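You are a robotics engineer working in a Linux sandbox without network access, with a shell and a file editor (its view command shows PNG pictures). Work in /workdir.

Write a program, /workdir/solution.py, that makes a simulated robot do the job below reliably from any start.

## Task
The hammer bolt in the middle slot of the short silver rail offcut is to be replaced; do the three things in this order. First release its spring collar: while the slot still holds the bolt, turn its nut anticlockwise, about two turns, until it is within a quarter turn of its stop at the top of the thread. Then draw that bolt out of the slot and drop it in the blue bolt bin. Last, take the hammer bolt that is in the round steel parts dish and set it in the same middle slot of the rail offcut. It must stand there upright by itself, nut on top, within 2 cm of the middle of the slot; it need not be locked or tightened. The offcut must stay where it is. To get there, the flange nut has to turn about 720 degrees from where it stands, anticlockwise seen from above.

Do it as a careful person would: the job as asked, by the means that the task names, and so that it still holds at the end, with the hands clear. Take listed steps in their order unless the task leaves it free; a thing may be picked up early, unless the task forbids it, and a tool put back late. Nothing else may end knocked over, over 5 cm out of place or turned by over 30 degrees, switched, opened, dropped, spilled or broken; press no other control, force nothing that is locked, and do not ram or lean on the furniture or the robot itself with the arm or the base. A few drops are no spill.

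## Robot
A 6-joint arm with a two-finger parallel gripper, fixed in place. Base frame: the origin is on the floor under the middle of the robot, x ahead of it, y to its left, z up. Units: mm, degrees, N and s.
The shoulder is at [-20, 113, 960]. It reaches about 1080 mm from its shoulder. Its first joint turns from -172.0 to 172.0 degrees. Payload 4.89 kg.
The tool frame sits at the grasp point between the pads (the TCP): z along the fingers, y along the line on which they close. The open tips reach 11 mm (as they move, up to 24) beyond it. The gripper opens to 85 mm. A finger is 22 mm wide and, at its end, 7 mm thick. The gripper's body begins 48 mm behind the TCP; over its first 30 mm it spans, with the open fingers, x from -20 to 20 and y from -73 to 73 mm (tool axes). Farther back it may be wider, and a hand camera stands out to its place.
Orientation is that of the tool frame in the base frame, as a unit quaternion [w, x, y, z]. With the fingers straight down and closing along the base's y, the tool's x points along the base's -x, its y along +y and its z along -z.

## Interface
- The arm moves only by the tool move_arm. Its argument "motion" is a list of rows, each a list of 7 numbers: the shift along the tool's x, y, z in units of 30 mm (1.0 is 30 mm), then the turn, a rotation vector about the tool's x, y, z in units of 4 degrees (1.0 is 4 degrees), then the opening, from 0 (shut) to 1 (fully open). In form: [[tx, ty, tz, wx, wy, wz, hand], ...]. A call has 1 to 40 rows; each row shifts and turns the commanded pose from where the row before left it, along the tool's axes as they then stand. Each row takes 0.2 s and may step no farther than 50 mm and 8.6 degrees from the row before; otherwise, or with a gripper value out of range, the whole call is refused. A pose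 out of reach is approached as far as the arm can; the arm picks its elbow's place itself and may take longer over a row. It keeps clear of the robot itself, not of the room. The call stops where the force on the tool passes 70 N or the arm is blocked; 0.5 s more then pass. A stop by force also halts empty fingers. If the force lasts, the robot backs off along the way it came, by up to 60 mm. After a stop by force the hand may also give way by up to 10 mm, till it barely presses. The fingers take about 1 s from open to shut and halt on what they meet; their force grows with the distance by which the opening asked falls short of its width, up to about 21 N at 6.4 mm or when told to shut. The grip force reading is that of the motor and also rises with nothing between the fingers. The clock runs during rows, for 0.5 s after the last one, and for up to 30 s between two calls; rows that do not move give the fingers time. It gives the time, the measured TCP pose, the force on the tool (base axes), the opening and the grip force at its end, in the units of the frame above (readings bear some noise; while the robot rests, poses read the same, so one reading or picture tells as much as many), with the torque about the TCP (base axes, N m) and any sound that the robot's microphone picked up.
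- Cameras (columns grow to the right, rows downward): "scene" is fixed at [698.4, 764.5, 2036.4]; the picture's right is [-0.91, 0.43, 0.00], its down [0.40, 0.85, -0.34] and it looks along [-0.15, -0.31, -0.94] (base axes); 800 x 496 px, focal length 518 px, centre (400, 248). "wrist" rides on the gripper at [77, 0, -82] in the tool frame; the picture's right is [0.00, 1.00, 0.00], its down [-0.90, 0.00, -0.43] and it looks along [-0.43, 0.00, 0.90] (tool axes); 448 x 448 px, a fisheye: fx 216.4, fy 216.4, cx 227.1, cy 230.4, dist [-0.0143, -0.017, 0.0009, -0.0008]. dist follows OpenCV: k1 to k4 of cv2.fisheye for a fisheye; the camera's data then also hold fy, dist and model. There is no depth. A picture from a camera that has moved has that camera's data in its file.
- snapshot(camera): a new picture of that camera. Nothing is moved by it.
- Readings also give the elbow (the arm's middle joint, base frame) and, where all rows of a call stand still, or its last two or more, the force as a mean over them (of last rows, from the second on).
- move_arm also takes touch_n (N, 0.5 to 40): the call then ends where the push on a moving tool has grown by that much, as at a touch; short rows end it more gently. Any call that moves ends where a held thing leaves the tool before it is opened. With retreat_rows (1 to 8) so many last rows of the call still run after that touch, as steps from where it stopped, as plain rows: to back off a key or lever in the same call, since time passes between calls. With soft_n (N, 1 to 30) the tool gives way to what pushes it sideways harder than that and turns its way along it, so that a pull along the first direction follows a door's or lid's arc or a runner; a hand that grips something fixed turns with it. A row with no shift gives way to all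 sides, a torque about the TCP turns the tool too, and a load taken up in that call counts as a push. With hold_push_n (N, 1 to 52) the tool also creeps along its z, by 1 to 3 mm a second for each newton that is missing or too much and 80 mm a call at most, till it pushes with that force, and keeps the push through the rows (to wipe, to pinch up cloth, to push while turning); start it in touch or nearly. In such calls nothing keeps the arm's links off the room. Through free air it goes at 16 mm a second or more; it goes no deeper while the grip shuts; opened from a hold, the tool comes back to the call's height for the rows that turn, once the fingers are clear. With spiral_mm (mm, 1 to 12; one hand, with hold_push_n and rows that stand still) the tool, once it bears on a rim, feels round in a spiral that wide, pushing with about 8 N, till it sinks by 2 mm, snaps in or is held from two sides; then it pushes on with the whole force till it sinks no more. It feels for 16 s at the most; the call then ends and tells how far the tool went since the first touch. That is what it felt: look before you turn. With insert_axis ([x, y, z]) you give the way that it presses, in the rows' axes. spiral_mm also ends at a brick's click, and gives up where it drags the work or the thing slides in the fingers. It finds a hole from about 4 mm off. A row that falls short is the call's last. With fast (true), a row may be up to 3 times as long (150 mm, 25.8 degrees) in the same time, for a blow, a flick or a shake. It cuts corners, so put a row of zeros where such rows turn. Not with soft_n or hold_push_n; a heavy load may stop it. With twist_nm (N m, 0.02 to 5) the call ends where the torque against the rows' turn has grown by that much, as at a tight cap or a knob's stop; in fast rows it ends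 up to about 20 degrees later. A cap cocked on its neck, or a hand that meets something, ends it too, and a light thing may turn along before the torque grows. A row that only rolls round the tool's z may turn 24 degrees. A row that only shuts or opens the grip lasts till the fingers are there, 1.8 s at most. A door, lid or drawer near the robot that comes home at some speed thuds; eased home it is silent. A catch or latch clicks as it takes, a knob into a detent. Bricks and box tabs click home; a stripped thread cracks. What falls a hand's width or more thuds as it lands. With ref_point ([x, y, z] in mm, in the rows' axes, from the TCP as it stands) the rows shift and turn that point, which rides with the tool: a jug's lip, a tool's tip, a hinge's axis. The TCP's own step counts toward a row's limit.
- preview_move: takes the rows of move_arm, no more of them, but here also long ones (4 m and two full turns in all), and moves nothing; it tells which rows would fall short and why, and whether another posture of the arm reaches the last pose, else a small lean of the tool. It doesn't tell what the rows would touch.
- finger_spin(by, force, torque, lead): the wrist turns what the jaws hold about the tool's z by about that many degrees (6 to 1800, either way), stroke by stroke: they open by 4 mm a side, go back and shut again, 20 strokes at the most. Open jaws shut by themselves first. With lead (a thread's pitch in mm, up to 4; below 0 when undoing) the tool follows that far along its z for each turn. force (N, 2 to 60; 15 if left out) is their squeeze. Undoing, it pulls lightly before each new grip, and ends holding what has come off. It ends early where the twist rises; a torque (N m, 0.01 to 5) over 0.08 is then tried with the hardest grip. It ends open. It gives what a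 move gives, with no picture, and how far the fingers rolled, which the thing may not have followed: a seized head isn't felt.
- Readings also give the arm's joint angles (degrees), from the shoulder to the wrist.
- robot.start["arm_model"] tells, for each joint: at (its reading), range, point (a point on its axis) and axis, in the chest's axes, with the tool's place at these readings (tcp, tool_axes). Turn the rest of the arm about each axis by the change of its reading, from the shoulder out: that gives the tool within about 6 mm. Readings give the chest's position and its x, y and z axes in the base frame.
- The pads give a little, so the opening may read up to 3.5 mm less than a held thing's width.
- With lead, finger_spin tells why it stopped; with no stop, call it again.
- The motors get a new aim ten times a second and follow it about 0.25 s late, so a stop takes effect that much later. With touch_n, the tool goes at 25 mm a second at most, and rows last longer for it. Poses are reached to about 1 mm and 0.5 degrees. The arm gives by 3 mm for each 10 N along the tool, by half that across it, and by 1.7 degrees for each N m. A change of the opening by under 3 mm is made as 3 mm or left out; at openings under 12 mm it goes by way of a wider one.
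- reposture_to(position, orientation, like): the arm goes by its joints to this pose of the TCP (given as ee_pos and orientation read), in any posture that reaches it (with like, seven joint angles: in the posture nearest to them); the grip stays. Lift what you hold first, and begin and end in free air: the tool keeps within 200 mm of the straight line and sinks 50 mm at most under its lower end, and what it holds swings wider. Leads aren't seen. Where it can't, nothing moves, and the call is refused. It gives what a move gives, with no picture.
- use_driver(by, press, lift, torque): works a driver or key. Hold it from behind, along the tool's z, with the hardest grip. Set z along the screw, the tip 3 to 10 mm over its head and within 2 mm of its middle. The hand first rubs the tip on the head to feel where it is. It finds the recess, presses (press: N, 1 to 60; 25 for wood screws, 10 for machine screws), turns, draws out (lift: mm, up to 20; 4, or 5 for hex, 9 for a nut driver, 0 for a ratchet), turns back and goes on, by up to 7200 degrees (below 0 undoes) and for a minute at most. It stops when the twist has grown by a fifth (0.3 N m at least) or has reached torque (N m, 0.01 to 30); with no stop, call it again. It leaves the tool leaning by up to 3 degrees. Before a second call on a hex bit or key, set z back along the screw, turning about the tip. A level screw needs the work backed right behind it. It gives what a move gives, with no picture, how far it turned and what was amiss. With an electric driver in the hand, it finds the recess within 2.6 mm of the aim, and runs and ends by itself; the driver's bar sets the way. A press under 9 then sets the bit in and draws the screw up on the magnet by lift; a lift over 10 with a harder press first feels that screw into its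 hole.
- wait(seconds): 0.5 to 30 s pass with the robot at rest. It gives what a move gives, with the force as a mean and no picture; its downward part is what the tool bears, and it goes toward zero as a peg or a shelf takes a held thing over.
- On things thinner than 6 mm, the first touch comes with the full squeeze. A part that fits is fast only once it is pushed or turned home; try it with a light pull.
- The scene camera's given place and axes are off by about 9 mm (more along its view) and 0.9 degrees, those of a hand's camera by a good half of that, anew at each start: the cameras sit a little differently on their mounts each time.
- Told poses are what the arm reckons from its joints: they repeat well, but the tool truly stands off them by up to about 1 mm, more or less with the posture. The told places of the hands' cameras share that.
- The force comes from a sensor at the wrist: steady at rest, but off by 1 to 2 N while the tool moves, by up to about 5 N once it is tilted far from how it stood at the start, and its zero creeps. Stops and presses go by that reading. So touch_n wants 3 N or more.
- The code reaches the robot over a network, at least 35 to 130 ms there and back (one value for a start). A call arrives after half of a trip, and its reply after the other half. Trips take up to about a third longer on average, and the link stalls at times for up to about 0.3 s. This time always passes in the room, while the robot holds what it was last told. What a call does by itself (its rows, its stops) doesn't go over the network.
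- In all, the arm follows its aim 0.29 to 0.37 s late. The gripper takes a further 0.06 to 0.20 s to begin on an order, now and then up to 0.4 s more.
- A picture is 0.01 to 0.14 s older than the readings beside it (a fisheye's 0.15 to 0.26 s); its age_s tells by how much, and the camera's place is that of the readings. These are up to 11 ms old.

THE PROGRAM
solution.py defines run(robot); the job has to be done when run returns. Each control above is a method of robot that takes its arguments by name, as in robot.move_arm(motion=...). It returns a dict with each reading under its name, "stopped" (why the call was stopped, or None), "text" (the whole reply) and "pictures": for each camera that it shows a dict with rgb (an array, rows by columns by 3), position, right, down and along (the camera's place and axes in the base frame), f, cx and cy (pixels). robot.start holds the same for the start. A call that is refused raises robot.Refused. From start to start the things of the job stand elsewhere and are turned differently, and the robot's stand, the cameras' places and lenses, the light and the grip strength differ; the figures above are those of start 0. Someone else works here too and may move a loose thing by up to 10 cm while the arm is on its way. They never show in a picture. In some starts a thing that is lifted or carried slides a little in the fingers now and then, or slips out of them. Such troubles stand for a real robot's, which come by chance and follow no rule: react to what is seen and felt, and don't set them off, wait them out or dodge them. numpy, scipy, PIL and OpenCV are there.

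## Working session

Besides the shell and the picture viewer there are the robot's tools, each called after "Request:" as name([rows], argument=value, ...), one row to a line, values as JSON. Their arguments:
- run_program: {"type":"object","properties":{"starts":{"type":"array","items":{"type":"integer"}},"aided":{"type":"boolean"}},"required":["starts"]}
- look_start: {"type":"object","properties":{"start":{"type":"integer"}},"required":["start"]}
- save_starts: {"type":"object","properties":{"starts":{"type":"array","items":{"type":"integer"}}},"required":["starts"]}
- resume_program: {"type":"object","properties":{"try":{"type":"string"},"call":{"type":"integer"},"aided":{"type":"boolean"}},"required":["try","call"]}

Start 0 reads:
t: 0.0
ee_pos: [249.1, 297.4, 1340.3]
orientation: [0.0, 0.001, 1.0, 0.0]
ft_force: [0.0, 0.0, 0.0]
moment: [0.0, 0.0, 0.0]
gripper_width: 85.1
finger_force: 0.1
joint angles: [35.2, -14.2, 0.0, 71.7, 57.5, 90.0, 35.3]
elbow: [-28.9, -54.1, 1372.1]
chest position: [-0.1, -0.2, 960.0]
chest axes: [[1.0, 0.0, 0.0], [0.0, 1.0, 0.0], [0.0, 0.0, 1.0]]
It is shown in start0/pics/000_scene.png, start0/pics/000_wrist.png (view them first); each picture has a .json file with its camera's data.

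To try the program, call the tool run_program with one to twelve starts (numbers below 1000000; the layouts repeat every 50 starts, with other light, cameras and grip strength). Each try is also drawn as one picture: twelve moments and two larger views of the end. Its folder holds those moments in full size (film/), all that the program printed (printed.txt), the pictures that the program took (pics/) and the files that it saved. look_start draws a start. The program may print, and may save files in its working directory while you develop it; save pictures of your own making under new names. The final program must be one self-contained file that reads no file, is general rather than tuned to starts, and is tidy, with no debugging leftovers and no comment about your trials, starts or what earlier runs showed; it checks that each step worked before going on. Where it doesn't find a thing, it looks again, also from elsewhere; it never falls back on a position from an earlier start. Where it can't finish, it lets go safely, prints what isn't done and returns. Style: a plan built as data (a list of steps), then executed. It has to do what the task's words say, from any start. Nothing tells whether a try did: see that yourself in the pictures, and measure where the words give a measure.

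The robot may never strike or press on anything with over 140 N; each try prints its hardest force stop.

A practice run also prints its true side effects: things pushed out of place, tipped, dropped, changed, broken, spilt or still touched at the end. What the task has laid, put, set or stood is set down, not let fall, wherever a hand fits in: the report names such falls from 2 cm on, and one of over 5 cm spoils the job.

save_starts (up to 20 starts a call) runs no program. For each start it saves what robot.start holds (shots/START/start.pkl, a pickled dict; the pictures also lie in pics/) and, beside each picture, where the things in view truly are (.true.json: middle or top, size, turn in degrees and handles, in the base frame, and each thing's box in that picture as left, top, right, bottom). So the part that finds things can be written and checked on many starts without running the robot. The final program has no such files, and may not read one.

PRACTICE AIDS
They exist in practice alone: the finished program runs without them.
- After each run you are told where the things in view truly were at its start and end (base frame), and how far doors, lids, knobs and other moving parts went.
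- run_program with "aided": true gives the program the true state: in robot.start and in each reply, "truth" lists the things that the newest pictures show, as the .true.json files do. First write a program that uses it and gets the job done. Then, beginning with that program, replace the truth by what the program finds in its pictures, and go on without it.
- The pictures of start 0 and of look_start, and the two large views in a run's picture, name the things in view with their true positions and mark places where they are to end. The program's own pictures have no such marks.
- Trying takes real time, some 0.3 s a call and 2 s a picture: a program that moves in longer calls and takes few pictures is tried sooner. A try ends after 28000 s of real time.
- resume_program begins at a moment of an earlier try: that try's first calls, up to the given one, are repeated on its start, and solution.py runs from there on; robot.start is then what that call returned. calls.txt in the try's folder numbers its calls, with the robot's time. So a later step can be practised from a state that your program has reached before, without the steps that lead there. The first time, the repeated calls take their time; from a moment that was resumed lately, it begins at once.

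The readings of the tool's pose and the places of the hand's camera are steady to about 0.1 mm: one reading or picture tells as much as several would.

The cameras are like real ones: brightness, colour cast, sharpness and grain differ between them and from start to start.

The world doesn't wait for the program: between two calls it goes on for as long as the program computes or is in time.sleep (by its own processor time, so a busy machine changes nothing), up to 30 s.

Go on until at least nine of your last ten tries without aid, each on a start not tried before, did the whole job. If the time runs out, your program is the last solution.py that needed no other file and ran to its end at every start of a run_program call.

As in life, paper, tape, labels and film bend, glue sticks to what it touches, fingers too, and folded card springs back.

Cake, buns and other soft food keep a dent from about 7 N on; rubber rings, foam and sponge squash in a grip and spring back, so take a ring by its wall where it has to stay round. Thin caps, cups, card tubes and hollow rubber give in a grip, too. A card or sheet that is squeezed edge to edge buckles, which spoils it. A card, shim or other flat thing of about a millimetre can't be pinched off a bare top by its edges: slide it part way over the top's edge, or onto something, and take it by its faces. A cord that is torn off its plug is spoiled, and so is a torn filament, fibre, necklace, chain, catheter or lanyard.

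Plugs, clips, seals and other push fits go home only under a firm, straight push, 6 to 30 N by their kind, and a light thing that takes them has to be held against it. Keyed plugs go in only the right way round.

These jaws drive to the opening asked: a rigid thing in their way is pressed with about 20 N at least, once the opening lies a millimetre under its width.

```bash
cd /workdir; ls -laR . | head -50; cat start0/pics/*.json; nproc; python3 -V
```

```text
.:
total 16
drwxr-xr-x  4 agent agent 4096 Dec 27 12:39 .
drwxr-xr-x 22 root  root  4096 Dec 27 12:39 ..
drwxr-xr-x  2 agent agent 4096 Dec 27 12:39 pics
drwxr-xr-x  3 agent agent 4096 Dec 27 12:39 start0

./pics:
total 8
drwxr-xr-x 2 agent agent 4096 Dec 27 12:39 .
drwxr-xr-x 4 agent agent 4096 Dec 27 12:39 ..

./start0:
total 12
drwxr-xr-x 3 agent agent 4096 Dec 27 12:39 .
drwxr-xr-x 4 agent agent 4096 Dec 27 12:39 ..
drwxr-xr-x 2 agent agent 4096 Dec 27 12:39 pics

./start0/pics:
total 800
drwxr-xr-x 2 agent agent   4096 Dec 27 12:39 .
drwxr-xr-x 3 agent agent   4096 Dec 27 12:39 ..
-rw-r--r-- 1 agent agent    194 Jan  1  1970 000_scene.json
-rw-r--r-- 1 agent agent 541760 Jan  1  1970 000_scene.png
-rw-r--r-- 1 agent agent    271 Jan  1  1970 000_wrist.json
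-rw-r--r-- 1 agent agent 257653 Jan  1  1970 000_wrist.png
{"position": [698.4, 764.5, 2036.4], "right": [-0.9051, 0.4251, 0.0], "down": [0.399, 0.8496, -0.345], "along": [-0.1466, -0.3122, -0.9386], "f": 518.4, "cx": 400.0, "cy": 248.0, "age_s": 0.019}{"position": [171.9, 297.8, 1421.1], "right": [0.0025, 1.0, 0.0012], "down": [0.9029, -0.0028, 0.4297], "along": [0.4297, -0.0001, -0.9029], "f": 216.4, "cx": 227.1, "cy": 230.4, "fy": 216.4, "dist": [-0.0143, -0.017, 0.0009, -0.0008], "model": "fisheye", "age_s": 0.204}2
Python 3.13.15
```

View /workdir/start0/pics/000_scene.png

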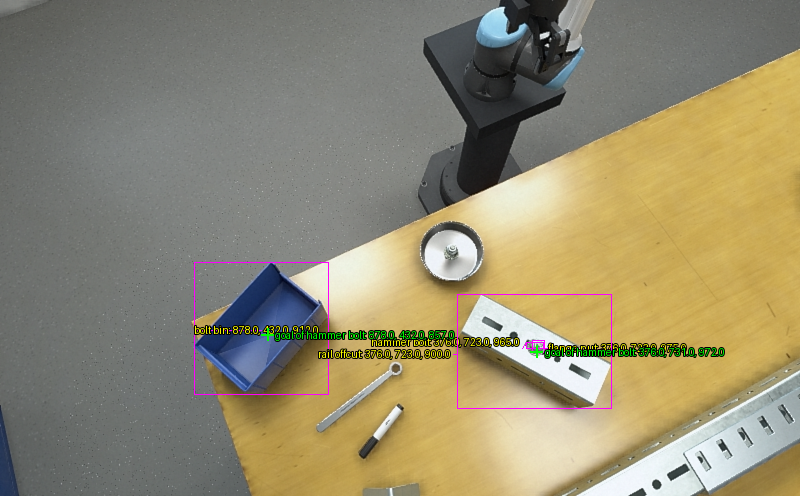

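View /workdir/start0/pics/000_wrist.png

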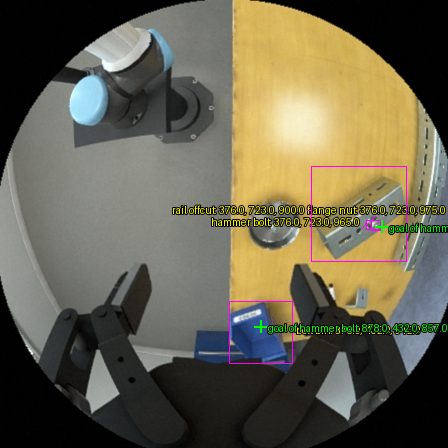

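Request:
save_starts(starts=[0,1,2,3,4,5,6,7,8,9,10,11,12,13,14,15,16,17,18,19])

```text
shots/0: start.pkl, pics/000_scene.true.json, pics/000_wrist.true.json
shots/1: start.pkl, pics/000_scene.true.json, pics/000_wrist.true.json
shots/2: start.pkl, pics/000_scene.true.json, pics/000_wrist.true.json
shots/3: start.pkl, pics/000_scene.true.json, pics/000_wrist.true.json
shots/4: start.pkl, pics/000_scene.true.json, pics/000_wrist.true.json
shots/5: start.pkl, pics/000_scene.true.json, pics/000_wrist.true.json
shots/6: start.pkl, pics/000_scene.true.json, pics/000_wrist.true.json
shots/7: start.pkl, pics/000_scene.true.json, pics/000_wrist.true.json
shots/8: start.pkl, pics/000_scene.true.json, pics/000_wrist.true.json
shots/9: start.pkl, pics/000_scene.true.json, pics/000_wrist.true.json
shots/10: start.pkl, pics/000_scene.true.json, pics/000_wrist.true.json
shots/11: start.pkl, pics/000_scene.true.json, pics/000_wrist.true.json
shots/12: start.pkl, pics/000_scene.true.json, pics/000_wrist.true.json
shots/13: start.pkl, pics/000_scene.true.json, pics/000_wrist.true.json
shots/14: start.pkl, pics/000_scene.true.json, pics/000_wrist.true.json
shots/15: start.pkl, pics/000_scene.true.json, pics/000_wrist.true.json
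shots/16: start.pkl, pics/000_scene.true.json, pics/000_wrist.true.json
shots/17: start.pkl, pics/000_scene.true.json, pics/000_wrist.true.json
shots/18: start.pkl, pics/000_scene.true.json, pics/000_wrist.true.json
shots/19: start.pkl, pics/000_scene.true.json, pics/000_wrist.true.json
```

```bash
cd /workdir; ls -R shots | head -30; cat shots/0/pics/*.true.json; python3 -c "
import pickle
s=pickle.load(open('shots/0/start.pkl','rb'))
for k,v in s.items():
    if k=='pictures':
        for c,p in v.items(): print(c,{a:(b if a!='rgb' else b.shape) for a,b in p.items()})
    else: print(k,v)
"
```

```text
shots:
0
1
10
11
12
13
14
15
16
17
18
19
2
3
4
5
6
7
8
9

shots/0:
pics
start.pkl

shots/0/pics:
000_scene.json
000_scene.png
000_scene.true.json
{"time_s": 0.0, "things": [{"name": "flange nut", "centre": [376.0, 723.0, 975.0], "handles": [[376.0, 723.0, 977.0]], "moves": "turns", "axis": [0.0, 0.0, -1.0], "pivot": [376.0, 723.0, 969.0], "now": 720.0, "shut_open": [0.0, 3703.0], "box": [532, 340, 544, 352]}, {"name": "hammer bolt", "centre": [376.0, 723.0, 965.0], "size": [34.0, 12.0, 52.0], "yaw": 125.0, "tilt": 0, "foot_top_z": [939.0, 991.0], "box": [526, 342, 543, 348]}, {"name": "bolt bin", "centre": [878.0, 432.0, 912.0], "size": [150.0, 235.0, 125.0], "yaw": -64.0, "tilt": 0, "foot_top_z": [850.0, 975.0], "handles": [[775.0, 382.0, 915.0]], "box": [194, 262, 328, 394]}, {"name": "rail offcut", "centre": [376.0, 723.0, 900.0], "size": [300.0, 100.0, 100.0], "yaw": 125.0, "tilt": 0, "foot_top_z": [850.0, 950.0], "box": [457, 294, 611, 408]}]}{"time_s": 0.0, "things": [{"name": "flange nut", "centre": [376.0, 723.0, 975.0], "handles": [[376.0, 723.0, 977.0]], "moves": "turns", "axis": [0.0, 0.0, -1.0], "pivot": [376.0, 723.0, 969.0], "now": 720.0, "shut_open": [0.0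, 3703.0], "box": [371, 220, 380, 230]}, {"name": "hammer bolt", "centre": [376.0, 723.0, 965.0], "size": [34.0, 12.0, 52.0], "yaw": 125.0, "tilt": 0, "foot_top_z": [939.0, 991.0], "box": [366, 220, 381, 229]}, {"name": "bolt bin", "centre": [878.0, 432.0, 912.0], "size": [150.0, 235.0, 125.0], "yaw": -64.0, "tilt": 0, "foot_top_z": [850.0, 975.0], "handles": [[775.0, 382.0, 915.0]], "box": [229, 301, 292, 363]}, {"name": "rail offcut", "centre": [376.0, 723.0, 900.0], "size": [300.0, 100.0, 100.0], "yaw": 125.0, "tilt": 0, "foot_top_z": [850.0, 950.0], "box": [311, 166, 406, 261]}]}stopped None
text t: 0.0
ee_pos: [249.1, 297.4, 1340.3]
orientation: [0.0, 0.001, 1.0, 0.0]
ft_force: [0.0, 0.0, 0.0]
moment: [0.0, 0.0, 0.0]
gripper_width: 85.1
finger_force: 0.1
joint angles: [35.2, -14.2, 0.0, 71.7, 57.5, 90.0, 35.3]
elbow: [-28.9, -54.1, 1372.1]
chest position: [-0.1, -0.2, 960.0]
chest axes: [[1.0, 0.0, 0.0], [0.0, 1.0, 0.0], [0.0, 0.0, 1.0]]
t 0.0
ee_pos [249.1, 297.4, 1340.3]
orientation [0.0, 0.001, 1.0, 0.0]
ft_force [0.0, 0.0, 0.0]
moment [0.0, 0.0, 0.0]
gripper_width 85.1
finger_force 0.1
joint angles [35.2, -14.2, 0.0, 71.7, 57.5, 90.0, 35.3]
elbow [-28.9, -54.1, 1372.1]
chest position [-0.1, -0.2, 960.0]
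chest axes [[1.0, 0.0, 0.0], [0.0, 1.0, 0.0], [0.0, 0.0, 1.0]]
scene {'position': array([ 698.4,  764.5, 2036.4]), 'right': array([-0.9051,  0.4251,  0.    ]), 'down': array([ 0.399 ,  0.8496, -0.345 ]), 'along': array([-0.1466, -0.3122, -0.9386]), 'f': 518.4, 'cx': 400.0, 'cy': 248.0, 'age_s': 0.019, 'rgb': (496, 800, 3)}
wrist {'position': array([ 171.9,  297.8, 1421.1]), 'right': array([0.0025, 1.    , 0.0012]), 'down': array([ 0.9029, -0.0028,  0.4297]), 'along': array([ 4.297e-01, -1.000e-04, -9.029e-01]), 'f': 216.4, 'cx': 227.1, 'cy': 230.4, 'fy': 216.4, 'dist': array([-0.0143, -0.017 ,  0.0009, -0.0008]), 'model': 'fisheye', 'age_s': 0.204, 'rgb': (448, 448, 3)}
arm_model {'at': [35.22, -14.2, 0.0, 71.69, 57.48, 90.0, 35.28], 'range': [[-170.0, 170.0], [-95.0, 112.0], [0.0, 0.0], [2.0, 164.0], [-66.0, 273.0], [-170.0, 170.0], [-175.0, 175.0]], 'point': [[60.0, 0.0, 0.0], [-19.6, 112.7, 0.0], [-19.6, 112.7, 0.0], [-29.2, -54.4, 412.0], [240.8, 136.2, 622.7], [167.6, 240.0, 622.7], [249.2, 297.7, 522.7]], 'axis': [[0.0, 0.0, 1.0], [-0.5768, 0.8169, 0.0], [0.0, 0.0, 0.0], [-0.5768, 0.8169, 0.0], [0.5768, -0.8169, 0.0], [-0.8169, -0.5768, 0.0002], [-0.0001, -0.0001, -1.0]], 'slides': [False, False, False, False, False, False, False], 'tcp': [249.2, 297.6, 380.6], 'tool_axes': [[-1.0, 0.0009, 0.0001], [0.0009, 1.0, -0.0001], [-0.0001, -0.0001, -1.0]]}
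```

Request:
save_starts(starts=[20,21,22,23,24,25,26,27,28,29,30,31,32,33,34,35,36,37,38,39])

```text
shots/20: start.pkl, pics/000_scene.true.json, pics/000_wrist.true.json
shots/21: start.pkl, pics/000_scene.true.json, pics/000_wrist.true.json
shots/22: start.pkl, pics/000_scene.true.json, pics/000_wrist.true.json
shots/23: start.pkl, pics/000_scene.true.json, pics/000_wrist.true.json
shots/24: start.pkl, pics/000_scene.true.json, pics/000_wrist.true.json
shots/25: start.pkl, pics/000_scene.true.json, pics/000_wrist.true.json
shots/26: start.pkl, pics/000_scene.true.json, pics/000_wrist.true.json
shots/27: start.pkl, pics/000_scene.true.json, pics/000_wrist.true.json
shots/28: start.pkl, pics/000_scene.true.json, pics/000_wrist.true.json
shots/29: start.pkl, pics/000_scene.true.json, pics/000_wrist.true.json
shots/30: start.pkl, pics/000_scene.true.json, pics/000_wrist.true.json
shots/31: start.pkl, pics/000_scene.true.json, pics/000_wrist.true.json
shots/32: start.pkl, pics/000_scene.true.json, pics/000_wrist.true.json
shots/33: start.pkl, pics/000_scene.true.json, pics/000_wrist.true.json
shots/34: start.pkl, pics/000_scene.true.json, pics/000_wrist.true.json
shots/35: start.pkl, pics/000_scene.true.json, pics/000_wrist.true.json
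shots/36: start.pkl, pics/000_scene.true.json, pics/000_wrist.true.json
shots/37: start.pkl, pics/000_scene.true.json, pics/000_wrist.true.json
shots/38: start.pkl, pics/000_scene.true.json, pics/000_wrist.true.json
shots/39: start.pkl, pics/000_scene.true.json, pics/000_wrist.true.json
```

```bash
cd /workdir; cat > mont.py <<'E'
import sys,cv2,numpy as np
def mont(files,out,cols=3,scale=1.0,labels=None):
    ims=[cv2.imread(f) if isinstance(f,str) else f for f in files]
    ims=[cv2.resize(i,None,fx=scale,fy=scale,interpolation=cv2.INTER_AREA if scale<1 else cv2.INTER_CUBIC) for i in ims]
    h=max(i.shape[0] for i in ims);w=max(i.shape[1] for i in ims)
    rows=(len(ims)+cols-1)//cols
    M=np.zeros((rows*h,cols*w,3),np.uint8)
    for k,i in enumerate(ims):
        if i.ndim==2: i=cv2.cvtColor(i,cv2.COLOR_GRAY2BGR)
        i=i.copy()
        if labels: cv2.putText(i,str(labels[k]),(4,16),cv2.FONT_HERSHEY_SIMPLEX,0.55,(0,0,255),2)
        M[k//cols*h:k//cols*h+i.shape[0],k%cols*w:k%cols*w+i.shape[1]]=i
    cv2.imwrite(out,M)
E
mkdir -p v; python3 -c "
from mont import *
mont([f'shots/{i}/pics/000_scene.png' for i in range(0,12)],'v/m0.png',3,0.8,list(range(12)))
"
python3 - <<'E'
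import json,pickle
for i in range(20):
    s=pickle.load(open(f'/workdir/shots/{i}/start.pkl','rb'))
    t=json.load(open(f'/workdir/shots/{i}/pics/000_scene.true.json'))
    print(i,s['ee_pos'],s['orientation'],s['chest position'],s['scene']['position'],s['scene']['f'],s['wrist']['f'])
    for x in t['things']: print('    ',x['name'],x['centre'],x.get('size'),x.get('yaw'),x.get('now'),x.get('shut_open'),x.get('foot_top_z'))
E
```

```text
Traceback (most recent call last):
  File "<stdin>", line 5, in <module>
KeyError: 'scene'
```

View /workdir/v/m0.png

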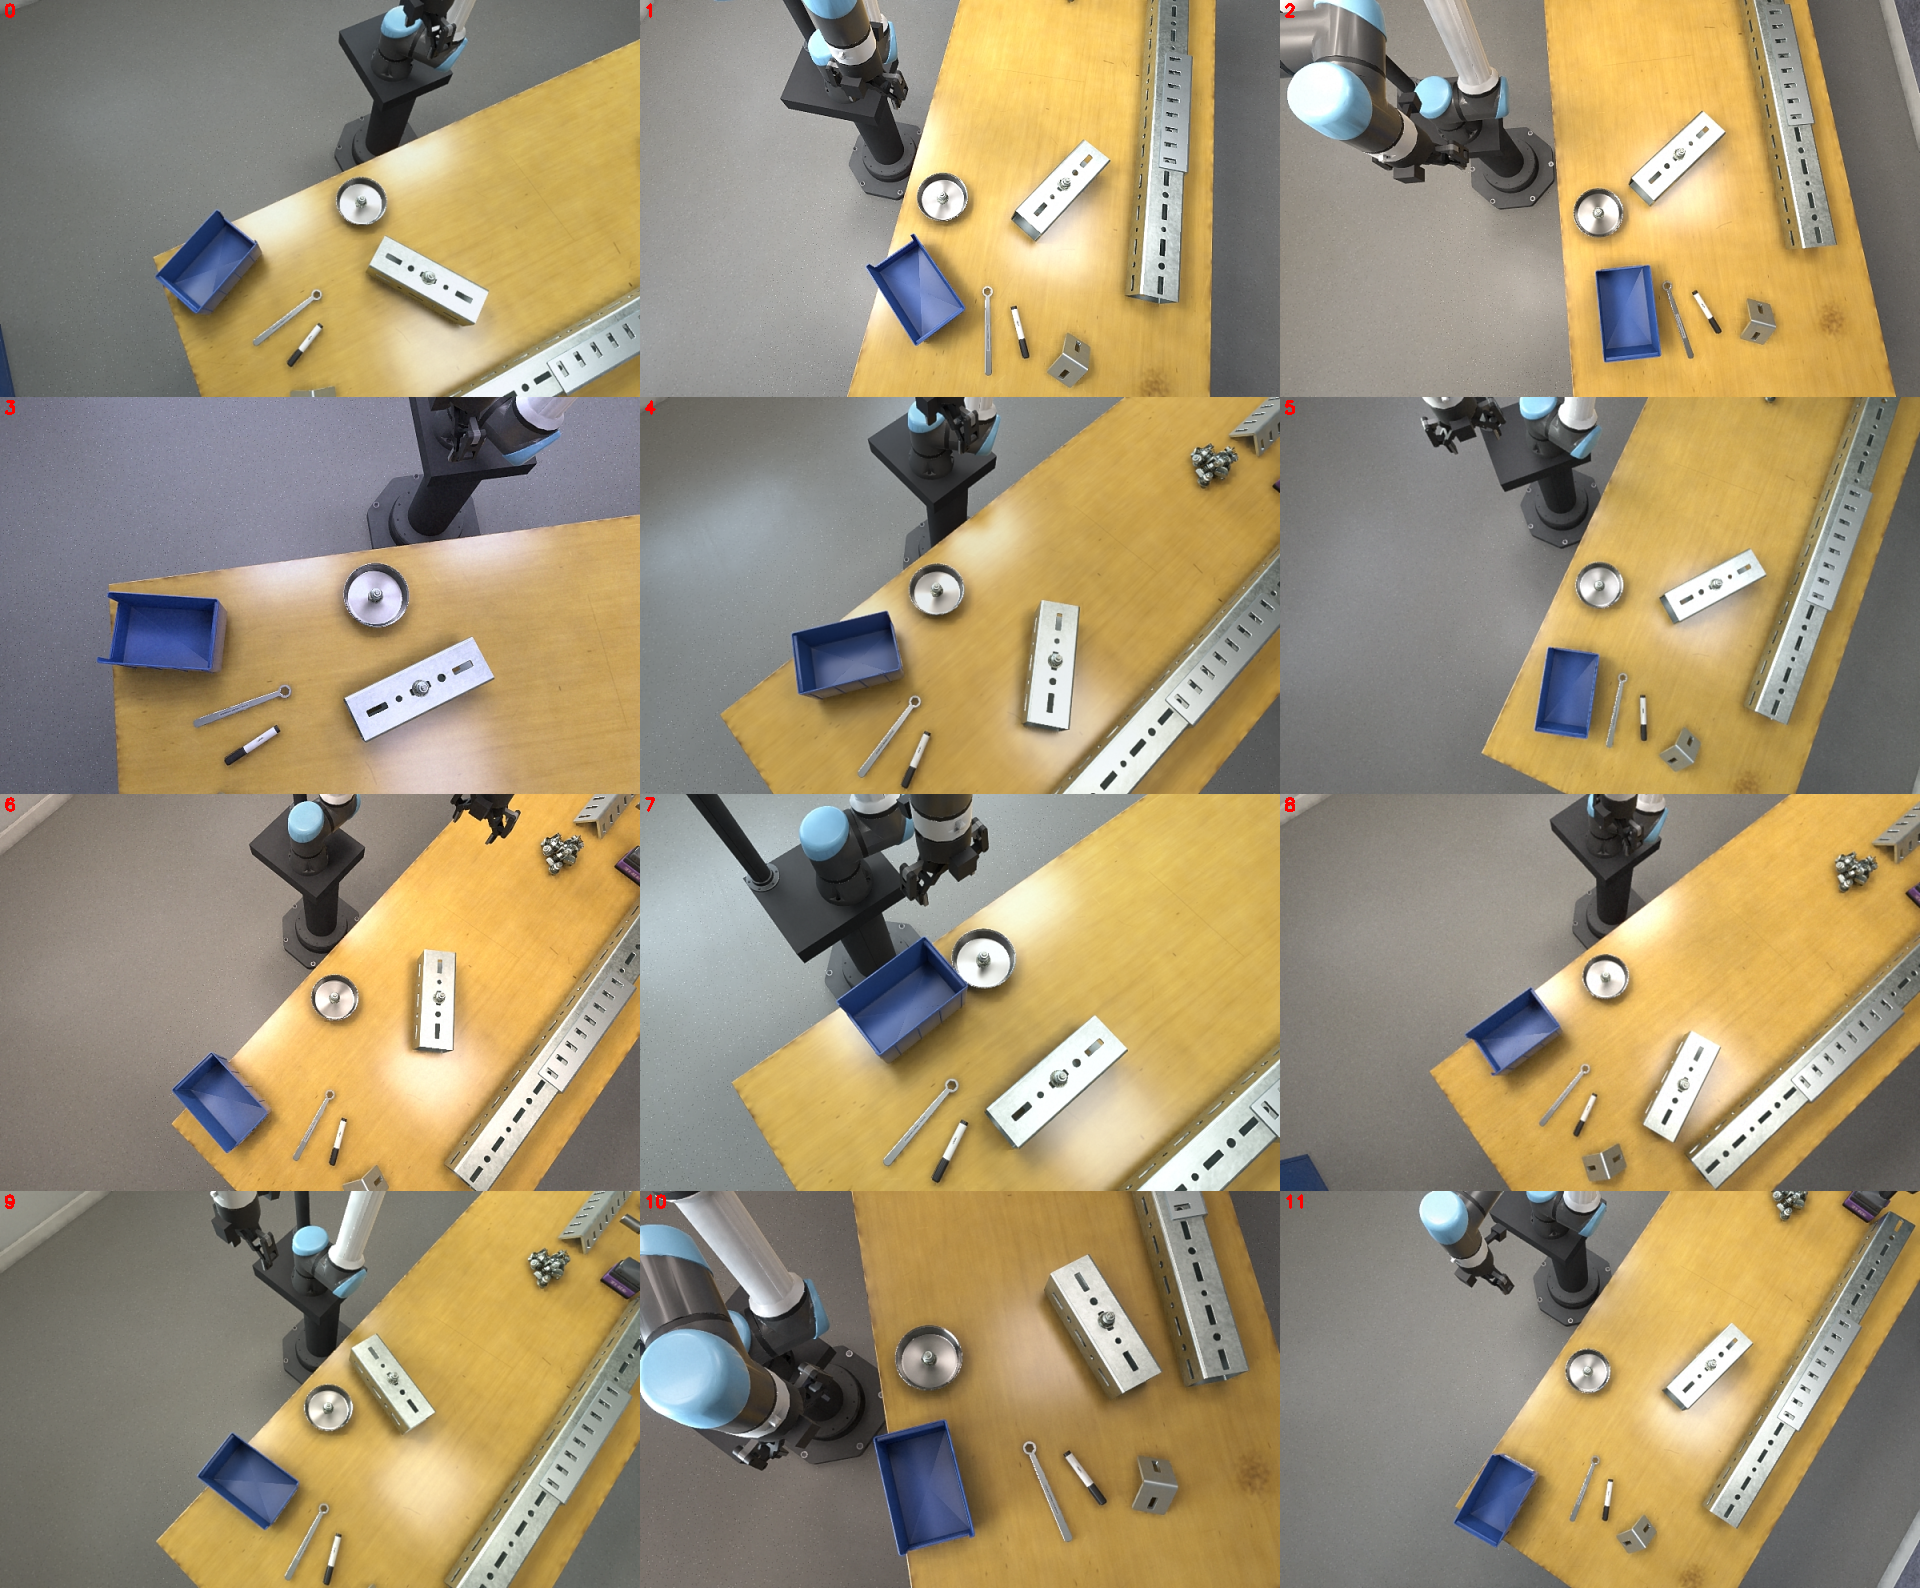

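```bash
cd /workdir; python3 - <<'E'
import json,pickle
for i in range(40):
    s=pickle.load(open(f'/workdir/shots/{i}/start.pkl','rb'))
    t=json.load(open(f'/workdir/shots/{i}/pics/000_scene.true.json'))
    P=s['pictures']
    print(i,s['ee_pos'],s['orientation'],s['joint angles'],P['scene']['position'],P['scene']['f'],P['wrist']['f'])
    print('    ',' | '.join(f"{x['name']} {x['centre']} {x.get('size') if i<3 else ''} {x.get('yaw',x.get('now'))}" for x in t['things']))
E
```

```text
0 [249.1, 297.4, 1340.3] [0.0, 0.001, 1.0, 0.0] [35.2, -14.2, 0.0, 71.7, 57.5, 90.0, 35.3] [ 698.4  764.5 2036.4] 518.4 216.4
     flange nut [376.0, 723.0, 975.0] None 720.0 | hammer bolt [376.0, 723.0, 965.0] [34.0, 12.0, 52.0] 125.0 | bolt bin [878.0, 432.0, 912.0] [150.0, 235.0, 125.0] -64.0 | rail offcut [376.0, 723.0, 900.0] [300.0, 100.0, 100.0] 125.0
1 [361.9, 306.0, 1267.9] [0.0, 0.0, 1.0, 0.0] [27.2, -8.3, 0.0, 79.0, 70.7, 90.0, 27.2] [ 731.9  567.7 1913. ] 457.1 216.4
     flange nut [331.0, 772.0, 975.0] None 720.0 | hammer bolt [331.0, 772.0, 965.0] [34.0, 12.0, 52.0] -32.0 | bolt bin [693.0, 439.0, 912.0] [150.0, 235.0, 125.0] -42.0 | rail offcut [331.0, 772.0, 900.0] [300.0, 100.0, 100.0] -32.0 | flange nut [420.0, 440.0, 904.0] None 0.0 | sprung washer [420.0, 440.0, 878.0] None -0.0 | steel parts dish [420.0, 440.0, 871.0] [150.0, 146.0, 42.0] 0.0
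2 [362.1, 139.4, 1304.6] [0.0, 0.0, 1.0, 0.0] [1.0, -19.4, 0.0, 81.1, 61.8, 90.0, 1.0] [ 579.6  424.1 1968.2] 452.2 216.4
     flange nut [280.0, 691.0, 975.0] None 720.0 | hammer bolt [280.0, 691.0, 965.0] [34.0, 12.0, 52.0] 128.0 | bolt bin [705.0, 491.0, 912.0] [150.0, 235.0, 125.0] -90.0 | rail offcut [280.0, 691.0, 900.0] [300.0, 100.0, 100.0] 128.0
3 [272.5, 276.0, 1295.0] [0.0, 0.0, 1.0, 0.0] [29.8, -17.9, 0.0, 81.7, 63.9, 90.0, 29.8] [ 534.4  653.7 1998.5] 621.7 216.4
     flange nut [320.0, 661.0, 975.0]  720.0 | hammer bolt [320.0, 661.0, 965.0]  17.0 | bolt bin [842.0, 470.0, 912.0]  78.0 | hammer bolt [370.0, 440.0, 890.0]  0.0 | rail offcut [320.0, 661.0, 900.0]  17.0 | flange nut [370.0, 440.0, 904.0]  0.0
4 [243.8, 302.1, 1309.8] [0.0, 0.0, 1.0, 0.0] [36.4, -16.3, 0.0, 78.3, 62.0, 90.0, 36.4] [ 606.8  728.  1914.7] 519.1 216.4
     flange nut [295.0, 741.0, 975.0]  720.0 | hammer bolt [295.0, 741.0, 965.0]  -143.0 | bolt bin [654.0, 393.0, 912.0]  -118.0 | hammer bolt [370.0, 390.0, 890.0]  0.0 | rail offcut [295.0, 741.0, 900.0]  -143.0 | flange nut [370.0, 390.0, 904.0]  0.0
5 [344.0, -180.1, 1335.1] [0.0, -0.001, 1.0, 0.001] [-55.9, -16.7, 0.0, 74.3, 57.5, 90.0, -56.0] [ 844.9  -95.2 2039.3] 460.6 216.4
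     flange nut [777.0, 302.0, 975.0]  720.0 | hammer bolt [777.0, 302.0, 965.0]  97.0 | bolt bin [911.0, -220.0, 912.0]  -119.0 | rail offcut [777.0, 302.0, 900.0]  97.0
6 [-23.7, 473.8, 1283.3] [-0.001, 0.0, 1.0, 0.0] [83.8, -0.5, 0.0, 69.6, 69.0, 89.9, 83.8] [ 640.2  602.4 2055.2] 463.4 216.4
     flange nut [229.0, 684.0, 975.0]  720.0 | hammer bolt [229.0, 684.0, 965.0]  -145.0 | bolt bin [869.0, 405.0, 912.0]  177.0 | rail offcut [229.0, 684.0, 900.0]  -145.0
7 [460.4, 56.2, 1247.0] [0.0, -0.001, 1.0, -0.001] [-11.3, -12.7, 0.0, 85.8, 73.1, 90.1, -11.4] [ 782.9 -163.5 1885.1] 573.5 216.4
     flange nut [806.0, 68.0, 975.0]  720.0 | hammer bolt [806.0, 68.0, 965.0]  -88.0 | bolt bin [475.0, -79.0, 912.0]  2.0 | hammer bolt [490.0, 130.0, 890.0]  -90.0 | rail offcut [806.0, 68.0, 900.0]  -88.0 | flange nut [490.0, 130.0, 904.0]  0.0 | sprung washer [490.0, 130.0, 878.0]  -0.0 | steel parts dish [490.0, 130.0, 871.0]  -90.0
8 [263.9, 284.5, 1284.6] [0.001, 0.0, 1.0, 0.0] [31.9, -18.3, 0.0, 83.7, 65.5, 90.0, 31.9] [ 642.7  697.4 2002.3] 455.7 216.4
     flange nut [467.0, 842.0, 975.0]  720.0 | hammer bolt [467.0, 842.0, 965.0]  -159.0 | bolt bin [748.0, 414.0, 912.0]  88.0 | rail offcut [467.0, 842.0, 900.0]  -159.0 | flange nut [420.0, 440.0, 904.0]  0.0
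9 [369.4, 119.2, 1333.8] [0.0, 0.0, 1.0, 0.002] [-2.9, -17.5, 0.0, 75.0, 57.5, 89.8, -2.9] [ 649.1  557.8 1945.4] 442.7 216.4
     flange nut [239.0, 488.0, 975.0]  720.0 | hammer bolt [239.0, 488.0, 965.0]  -107.0 | bolt bin [732.0, 371.0, 912.0]  -174.0 | rail offcut [239.0, 488.0, 900.0]  -107.0
10 [387.5, -19.3, 1285.4] [0.001, 0.0, 1.0, 0.0] [-27.5, -21.1, 0.0, 85.3, 64.2, 90.0, -27.5] [ 624.4   35.2 1971.9] 620.9 216.4
     flange nut [672.0, 497.0, 975.0]  720.0 | hammer bolt [672.0, 497.0, 965.0]  -27.0 | bolt bin [556.0, -6.0, 912.0]  49.0 | hammer bolt [396.0, 226.0, 890.0]  -45.0 | rail offcut [672.0, 497.0, 900.0]  -27.0
11 [456.0, 159.1, 1253.0] [0.0, 0.0, 1.0, 0.0] [3.6, -9.4, 0.0, 82.2, 72.9, 90.0, 3.6] [ 622.7  575.9 2121.3] 470.9 216.4
     flange nut [246.0, 764.0, 975.0]  720.0 | hammer bolt [246.0, 764.0, 965.0]  -12.0 | bolt bin [963.0, 433.0, 912.0]  -85.0 | hammer bolt [470.0, 440.0, 890.0]  0.0 | rail offcut [246.0, 764.0, 900.0]  -12.0 | flange nut [470.0, 440.0, 904.0]  0.0
12 [471.1, -303.4, 1247.5] [0.0, 0.0, 1.0, 0.0] [-51.7, 2.1, 0.0, 72.4, 74.5, 90.0, -51.7] [ 723.4  -43.  1958. ] 428.6 216.4
     flange nut [839.0, 174.0, 975.0]  720.0 | hammer bolt [839.0, 174.0, 965.0]  -50.0 | bolt bin [884.0, -251.0, 912.0]  -29.0 | hammer bolt [643.0, -21.0, 890.0]  -45.0 | rail offcut [839.0, 174.0, 900.0]  -50.0
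13 [348.4, 170.2, 1332.6] [0.0, 0.001, 1.0, 0.0] [7.0, -17.1, 0.0, 75.0, 57.9, 90.0, 7.1] [ 636.   486.2 2036.4] 587.0 216.4
     flange nut [456.0, 617.0, 975.0]  720.0 | hammer bolt [456.0, 617.0, 965.0]  -7.0 | bolt bin [988.0, 400.0, 912.0]  -155.0 | hammer bolt [470.0, 390.0, 890.0]  0.0 | rail offcut [456.0, 617.0, 900.0]  -7.0
14 [374.5, 102.4, 1353.9] [0.003, 0.0, 1.0, 0.001] [-6.0, -16.2, 0.0, 70.8, 54.8, 89.9, -6.0] [1056.5  117.3 2055.3] 519.0 216.4
     flange nut [838.0, 355.0, 975.0]  720.0 | hammer bolt [838.0, 355.0, 965.0]  -49.0 | bolt bin [954.0, -238.0, 912.0]  65.0 | rail offcut [838.0, 355.0, 900.0]  -49.0
15 [255.5, 403.3, 1250.7] [0.0, 0.0, 1.0, 0.0] [46.8, -6.5, 0.0, 80.1, 73.6, 90.0, 46.8] [ 736.8  686.1 1906.2] 533.7 216.4
     flange nut [426.0, 681.0, 975.0]  720.0 | hammer bolt [426.0, 681.0, 965.0]  -121.0 | bolt bin [770.0, 426.0, 912.0]  -70.0 | hammer bolt [420.0, 440.0, 890.0]  0.0 | rail offcut [426.0, 681.0, 900.0]  -121.0 | flange nut [420.0, 440.0, 904.0]  0.0 | sprung washer [420.0, 440.0, 878.0]  -0.0 | steel parts dish [420.0, 440.0, 871.0]  0.0 | sprung washer [426.0, 681.0, 953.0]  -0.0
16 [142.8, 361.1, 1273.3] [0.001, 0.001, 1.0, 0.001] [55.9, -16.2, 0.0, 84.2, 68.1, 90.0, 56.0] [ 474.6  643.9 2065.3] 573.2 216.4
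     flange nut [207.0, 658.0, 975.0]  720.0 | hammer bolt [207.0, 658.0, 965.0]  75.0 | bolt bin [912.0, 463.0, 912.0]  172.0 | rail offcut [207.0, 658.0, 900.0]  75.0 | sprung washer [207.0, 658.0, 953.0]  -0.0
17 [377.2, 90.9, 1297.1] [-0.001, -0.001, 1.0, 0.0] [-8.0, -20.1, 0.0, 82.7, 62.5, 90.0, -8.0] [ 982.3  533.2 1994.4] 467.7 216.4
     flange nut [478.0, 675.0, 975.0]  720.0 | hammer bolt [478.0, 675.0, 965.0]  -137.0 | bolt bin [878.0, 383.0, 912.0]  -126.0 | hammer bolt [420.0, 390.0, 890.0]  0.0 | rail offcut [478.0, 675.0, 900.0]  -137.0
18 [-30.3, 473.1, 1224.8] [0.0, 0.0, 1.0, 0.0] [84.6, -2.8, 0.0, 80.6, 77.8, 90.0, 84.7] [ 557.4  470.8 2021.7] 437.4 216.4
     flange nut [148.0, 789.0, 975.0]  720.0 | hammer bolt [148.0, 789.0, 965.0]  -10.0 | bolt bin [725.0, 513.0, 912.0]  85.0 | rail offcut [148.0, 789.0, 900.0]  -10.0
19 [201.2, 332.0, 1278.0] [0.0, 0.0, 1.0, 0.0] [45.2, -17.2, 0.0, 84.1, 66.9, 90.0, 45.2] [ 640.3  463.2 2017.3] 413.0 216.4
     flange nut [125.0, 641.0, 975.0]  720.0 | hammer bolt [125.0, 641.0, 965.0]  -149.0 | bolt bin [729.0, 347.0, 912.0]  95.0 | rail offcut [125.0, 641.0, 900.0]  -149.0 | flange nut [370.0, 390.0, 904.0]  0.0 | sprung washer [370.0, 390.0, 878.0]  -0.0
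20 [21.0, 387.6, 1271.9] [0.0, 0.0, 1.0, 0.0] [75.6, -13.6, 0.0, 82.6, 69.0, 90.0, 75.6] [ 862.3  584.1 2053.8] 386.1 216.4
     flange nut [331.0, 771.0, 975.0]  720.0 | hammer bolt [331.0, 771.0, 965.0]  80.0 | bolt bin [885.0, 447.0, 912.0]  -83.0 | rail offcut [331.0, 771.0, 900.0]  80.0
21 [484.2, -162.9, 1251.3] [0.0, 0.0, 1.0, 0.0] [-38.2, -5.7, 0.0, 79.3, 73.7, 90.0, -38.2] [ 834.   141.2 1997.7] 642.8 216.4
     flange nut [732.0, 393.0, 975.0]  720.0 | hammer bolt [732.0, 393.0, 965.0]  -116.0 | bolt bin [735.0, -172.0, 912.0]  -155.0 | hammer bolt [573.0, 50.0, 890.0]  -45.0 | rail offcut [732.0, 393.0, 900.0]  -116.0 | flange nut [573.0, 50.0, 904.0]  0.0 | sprung washer [573.0, 50.0, 878.0]  -0.0
22 [469.9, 64.4, 1257.9] [0.001, 0.0, 1.0, 0.0] [-9.9, -10.8, 0.0, 82.6, 71.9, 90.0, -9.9] [ 823.4  545.6 1994.1] 450.2 216.4
     flange nut [425.0, 676.0, 975.0]  720.0 | hammer bolt [425.0, 676.0, 965.0]  177.0 | bolt bin [896.0, 378.0, 912.0]  89.0 | hammer bolt [420.0, 440.0, 890.0]  0.0 | rail offcut [425.0, 676.0, 900.0]  177.0
23 [217.6, 321.6, 1285.0] [0.001, 0.0, 1.0, 0.0] [41.9, -17.2, 0.0, 82.9, 65.8, 90.1, 41.9] [ 518.3  527.1 1931.4] 458.5 216.4
     flange nut [194.0, 666.0, 975.0]  720.0 | hammer bolt [194.0, 666.0, 965.0]  -9.0 | bolt bin [605.0, 520.0, 912.0]  -175.0 | rail offcut [194.0, 666.0, 900.0]  -9.0
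24 [461.8, 82.5, 1253.8] [0.0, 0.0, 1.0, 0.0] [-7.5, -11.6, 0.0, 83.9, 72.3, 90.0, -7.5] [ 987.4 -258.2 1911.9] 485.9 216.4
     flange nut [855.0, 121.0, 975.0]  720.0 | hammer bolt [855.0, 121.0, 965.0]  -119.0 | bolt bin [910.0, -220.0, 912.0]  -129.0 | hammer bolt [643.0, -21.0, 890.0]  -45.0 | rail offcut [855.0, 121.0, 900.0]  -119.0 | flange nut [643.0, -21.0, 904.0]  0.0 | sprung washer [643.0, -21.0, 878.0]  -0.0 | steel parts dish [643.0, -21.0, 871.0]  -45.0
25 [212.4, -325.2, 1305.0] [0.0, -0.001, 1.0, 0.0] [-86.8, -15.8, 0.0, 78.8, 63.0, 90.0, -86.9] [ 656.2 -666.1 1956.3] 614.0 216.4
     flange nut [777.0, -204.0, 975.0]  720.0 | hammer bolt [777.0, -204.0, 965.0]  26.0 | bolt bin [368.0, -576.0, 912.0]  -2.0 | hammer bolt [390.0, -170.0, 890.0]  -90.0 | rail offcut [777.0, -204.0, 900.0]  26.0
26 [323.3, 215.0, 1329.6] [0.0, 0.0, 1.0, 0.001] [16.0, -16.7, 0.0, 75.3, 58.6, 90.0, 15.9] [ 451.3  571.7 2093. ] 588.7 216.4
     flange nut [150.0, 622.0, 975.0]  720.0 | hammer bolt [150.0, 622.0, 965.0]  93.0 | bolt bin [888.0, 474.0, 912.0]  -90.0 | hammer bolt [420.0, 440.0, 890.0]  0.0 | rail offcut [150.0, 622.0, 900.0]  93.0
27 [441.6, -140.6, 1275.5] [0.0, -0.001, 1.0, 0.0] [-39.4, -11.1, 0.0, 80.1, 69.0, 90.0, -39.5] [ 850.6 -314.1 1947.1] 572.7 216.4
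     flange nut [802.0, 12.0, 975.0]  720.0 | hammer bolt [802.0, 12.0, 965.0]  132.0 | bolt bin [433.0, -406.0, 912.0]  148.0 | hammer bolt [440.0, -20.0, 890.0]  -90.0 | rail offcut [802.0, 12.0, 900.0]  132.0 | flange nut [440.0, -20.0, 904.0]  0.0 | sprung washer [440.0, -20.0, 878.0]  -0.0 | steel parts dish [440.0, -20.0, 871.0]  -90.0
28 [141.6, 361.1, 1297.9] [0.0, 0.0, 1.0, 0.0] [56.1, -14.8, 0.0, 79.2, 64.5, 90.0, 56.1] [ 476.3  834.8 2018.8] 642.5 216.4
     flange nut [203.0, 658.0, 975.0]  720.0 | hammer bolt [203.0, 658.0, 965.0]  19.0 | bolt bin [878.0, 429.0, 912.0]  109.0 | hammer bolt [420.0, 440.0, 890.0]  0.0 | rail offcut [203.0, 658.0, 900.0]  19.0
29 [385.9, -43.2, 1316.2] [0.001, 0.0, 1.0, 0.0] [-31.6, -19.2, 0.0, 79.1, 60.0, 90.0, -31.6] [ 772.2 -189.3 2037.1] 472.0 216.4
     flange nut [842.0, 65.0, 975.0]  720.0 | bolt bin [559.0, -570.0, 912.0]  178.0 | rail offcut [842.0, 65.0, 900.0]  137.0 | flange nut [490.0, -70.0, 904.0]  0.0
30 [215.6, 322.7, 1327.2] [0.001, 0.0, 1.0, -0.001] [42.4, -14.5, 0.0, 74.2, 59.7, 90.1, 42.4] [ 539.2  647.4 1966.6] 595.9 216.4
     flange nut [267.0, 579.0, 975.0]  720.0 | hammer bolt [267.0, 579.0, 965.0]  -91.0 | bolt bin [718.0, 422.0, 912.0]  -38.0 | hammer bolt [420.0, 440.0, 890.0]  0.0 | rail offcut [267.0, 579.0, 900.0]  -91.0
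31 [376.1, -94.8, 1352.7] [0.0, 0.0, 1.0, 0.0] [-40.6, -16.1, 0.0, 70.8, 54.7, 90.0, -40.6] [ 605.7  -92.8 2003.3] 581.4 216.4
     flange nut [814.0, 134.0, 975.0]  720.0 | hammer bolt [814.0, 134.0, 965.0]  132.0 | bolt bin [447.0, -185.0, 912.0]  34.0 | hammer bolt [440.0, 180.0, 890.0]  -90.0 | rail offcut [814.0, 134.0, 900.0]  132.0
32 [144.8, 451.5, 1253.5] [-0.001, 0.001, 1.0, 0.0] [62.3, -4.8, 0.0, 78.2, 73.3, 89.9, 62.4] [ 561.   775.2 1923.8] 543.8 216.4
     flange nut [292.0, 728.0, 975.0]  720.0 | hammer bolt [292.0, 728.0, 965.0]  109.0 | bolt bin [720.0, 417.0, 912.0]  -169.0 | hammer bolt [370.0, 440.0, 890.0]  0.0 | rail offcut [292.0, 728.0, 900.0]  109.0 | flange nut [370.0, 440.0, 904.0]  0.0 | sprung washer [292.0, 728.0, 953.0]  -0.0 | sprung washer [370.0, 440.0, 878.0]  -0.0
33 [195.1, 335.4, 1332.6] [0.0, 0.002, 1.0, 0.0] [46.3, -13.7, 0.0, 72.7, 59.1, 90.0, 46.6] [ 714.8  296.9 2001. ] 429.1 216.4
     flange nut [284.0, 692.0, 975.0]  720.0 | hammer bolt [284.0, 692.0, 965.0]  76.0 | bolt bin [881.0, 384.0, 912.0]  82.0 | rail offcut [284.0, 692.0, 900.0]  76.0
34 [110.0, 372.2, 1328.4] [0.0, 0.0, 1.0, 0.0] [61.4, -12.1, 0.0, 72.3, 60.2, 90.0, 61.4] [ 552.8  396.1 2013.9] 549.4 216.4
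     flange nut [277.0, 555.0, 975.0]  720.0 | hammer bolt [277.0, 555.0, 965.0]  80.0 | bolt bin [761.0, 480.0, 912.0]  79.0 | rail offcut [277.0, 555.0, 900.0]  80.0 | sprung washer [277.0, 555.0, 953.0]  -0.0
35 [-7.5, 474.3, 1225.0] [0.0, 0.0, 1.0, 0.001] [81.9, -3.2, 0.0, 81.0, 77.9, 90.0, 81.9] [ 515.2  259.7 2031.5] 451.9 216.4
     flange nut [191.0, 704.0, 975.0]  720.0 | hammer bolt [191.0, 704.0, 965.0]  43.0 | bolt bin [816.0, 399.0, 912.0]  -40.0 | rail offcut [191.0, 704.0, 900.0]  43.0 | sprung washer [191.0, 704.0, 953.0]  -0.0
36 [470.3, 195.3, 1245.3] [0.001, 0.0, 1.0, -0.001] [8.3, -5.9, 0.0, 80.5, 74.6, 90.1, 8.3] [ 997.3   53.8 2013.4] 667.8 216.4
     flange nut [848.0, 309.0, 975.0]  720.0 | hammer bolt [848.0, 309.0, 965.0]  137.0 | bolt bin [958.0, -313.0, 912.0]  177.0 | hammer bolt [643.0, -21.0, 890.0]  -45.0 | rail offcut [848.0, 309.0, 900.0]  137.0 | flange nut [643.0, -21.0, 904.0]  0.0
37 [58.9, 383.7, 1258.4] [0.0, 0.0, 1.0, 0.0] [69.7, -15.1, 0.0, 85.7, 70.7, 90.0, 69.8] [ 563.7  466.6 2032.2] 405.0 216.4
     flange nut [419.0, 656.0, 975.0]  720.0 | bolt bin [805.0, 440.0, 912.0]  -73.0 | rail offcut [419.0, 656.0, 900.0]  4.0
38 [347.8, 373.5, 1245.4] [0.0, 0.002, 1.0, 0.001] [35.8, -3.6, 0.0, 78.3, 74.7, 89.9, 36.0] [ 717.2  558.8 1968.5] 437.2 216.4
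     flange nut [293.0, 767.0, 975.0]  720.0 | hammer bolt [293.0, 767.0, 965.0]  28.0 | bolt bin [756.0, 433.0, 912.0]  -107.0 | rail offcut [293.0, 767.0, 900.0]  28.0 | flange nut [470.0, 440.0, 904.0]  0.0 | sprung washer [470.0, 440.0, 878.0]  -0.0 | steel parts dish [470.0, 440.0, 871.0]  0.0
39 [270.3, 278.7, 1309.8] [-0.001, 0.0, 1.0, -0.001] [30.4, -16.8, 0.0, 78.6, 61.7, 90.0, 30.4] [ 744.   641.5 2005.5] 460.6 216.4
     flange nut [265.0, 817.0, 975.0]  720.0 | hammer bolt [265.0, 817.0, 965.0]  160.0 | bolt bin [786.0, 421.0, 912.0]  -60.0 | rail offcut [265.0, 817.0, 900.0]  160.0 | flange nut [370.0, 440.0, 904.0]  0.0
```

```bash
cd /workdir; python3 - <<'E'
from mont import *
import json
ims=[]
for i in [3,7,10,4]:
    im=cv2.imread(f'shots/{i}/pics/000_scene.png')
    t=json.load(open(f'/workdir/shots/{i}/pics/000_scene.true.json'))
    b=[x for x in t['things'] if x['name']=='flange nut'][0]['box']
    cx,cy=(b[0]+b[2])//2,(b[1]+b[3])//2
    ims.append(im[cy-50:cy+50,cx-50:cx+50])
im=cv2.imread('shots/3/pics/000_scene.png'); ims.append(im[198:298,420:520])
im=cv2.imread('shots/7/pics/000_scene.png'); ims.append(im[156:256,378:478])
mont(ims,'v/m1.png',3,5)
E
```

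```text
(no output)
```

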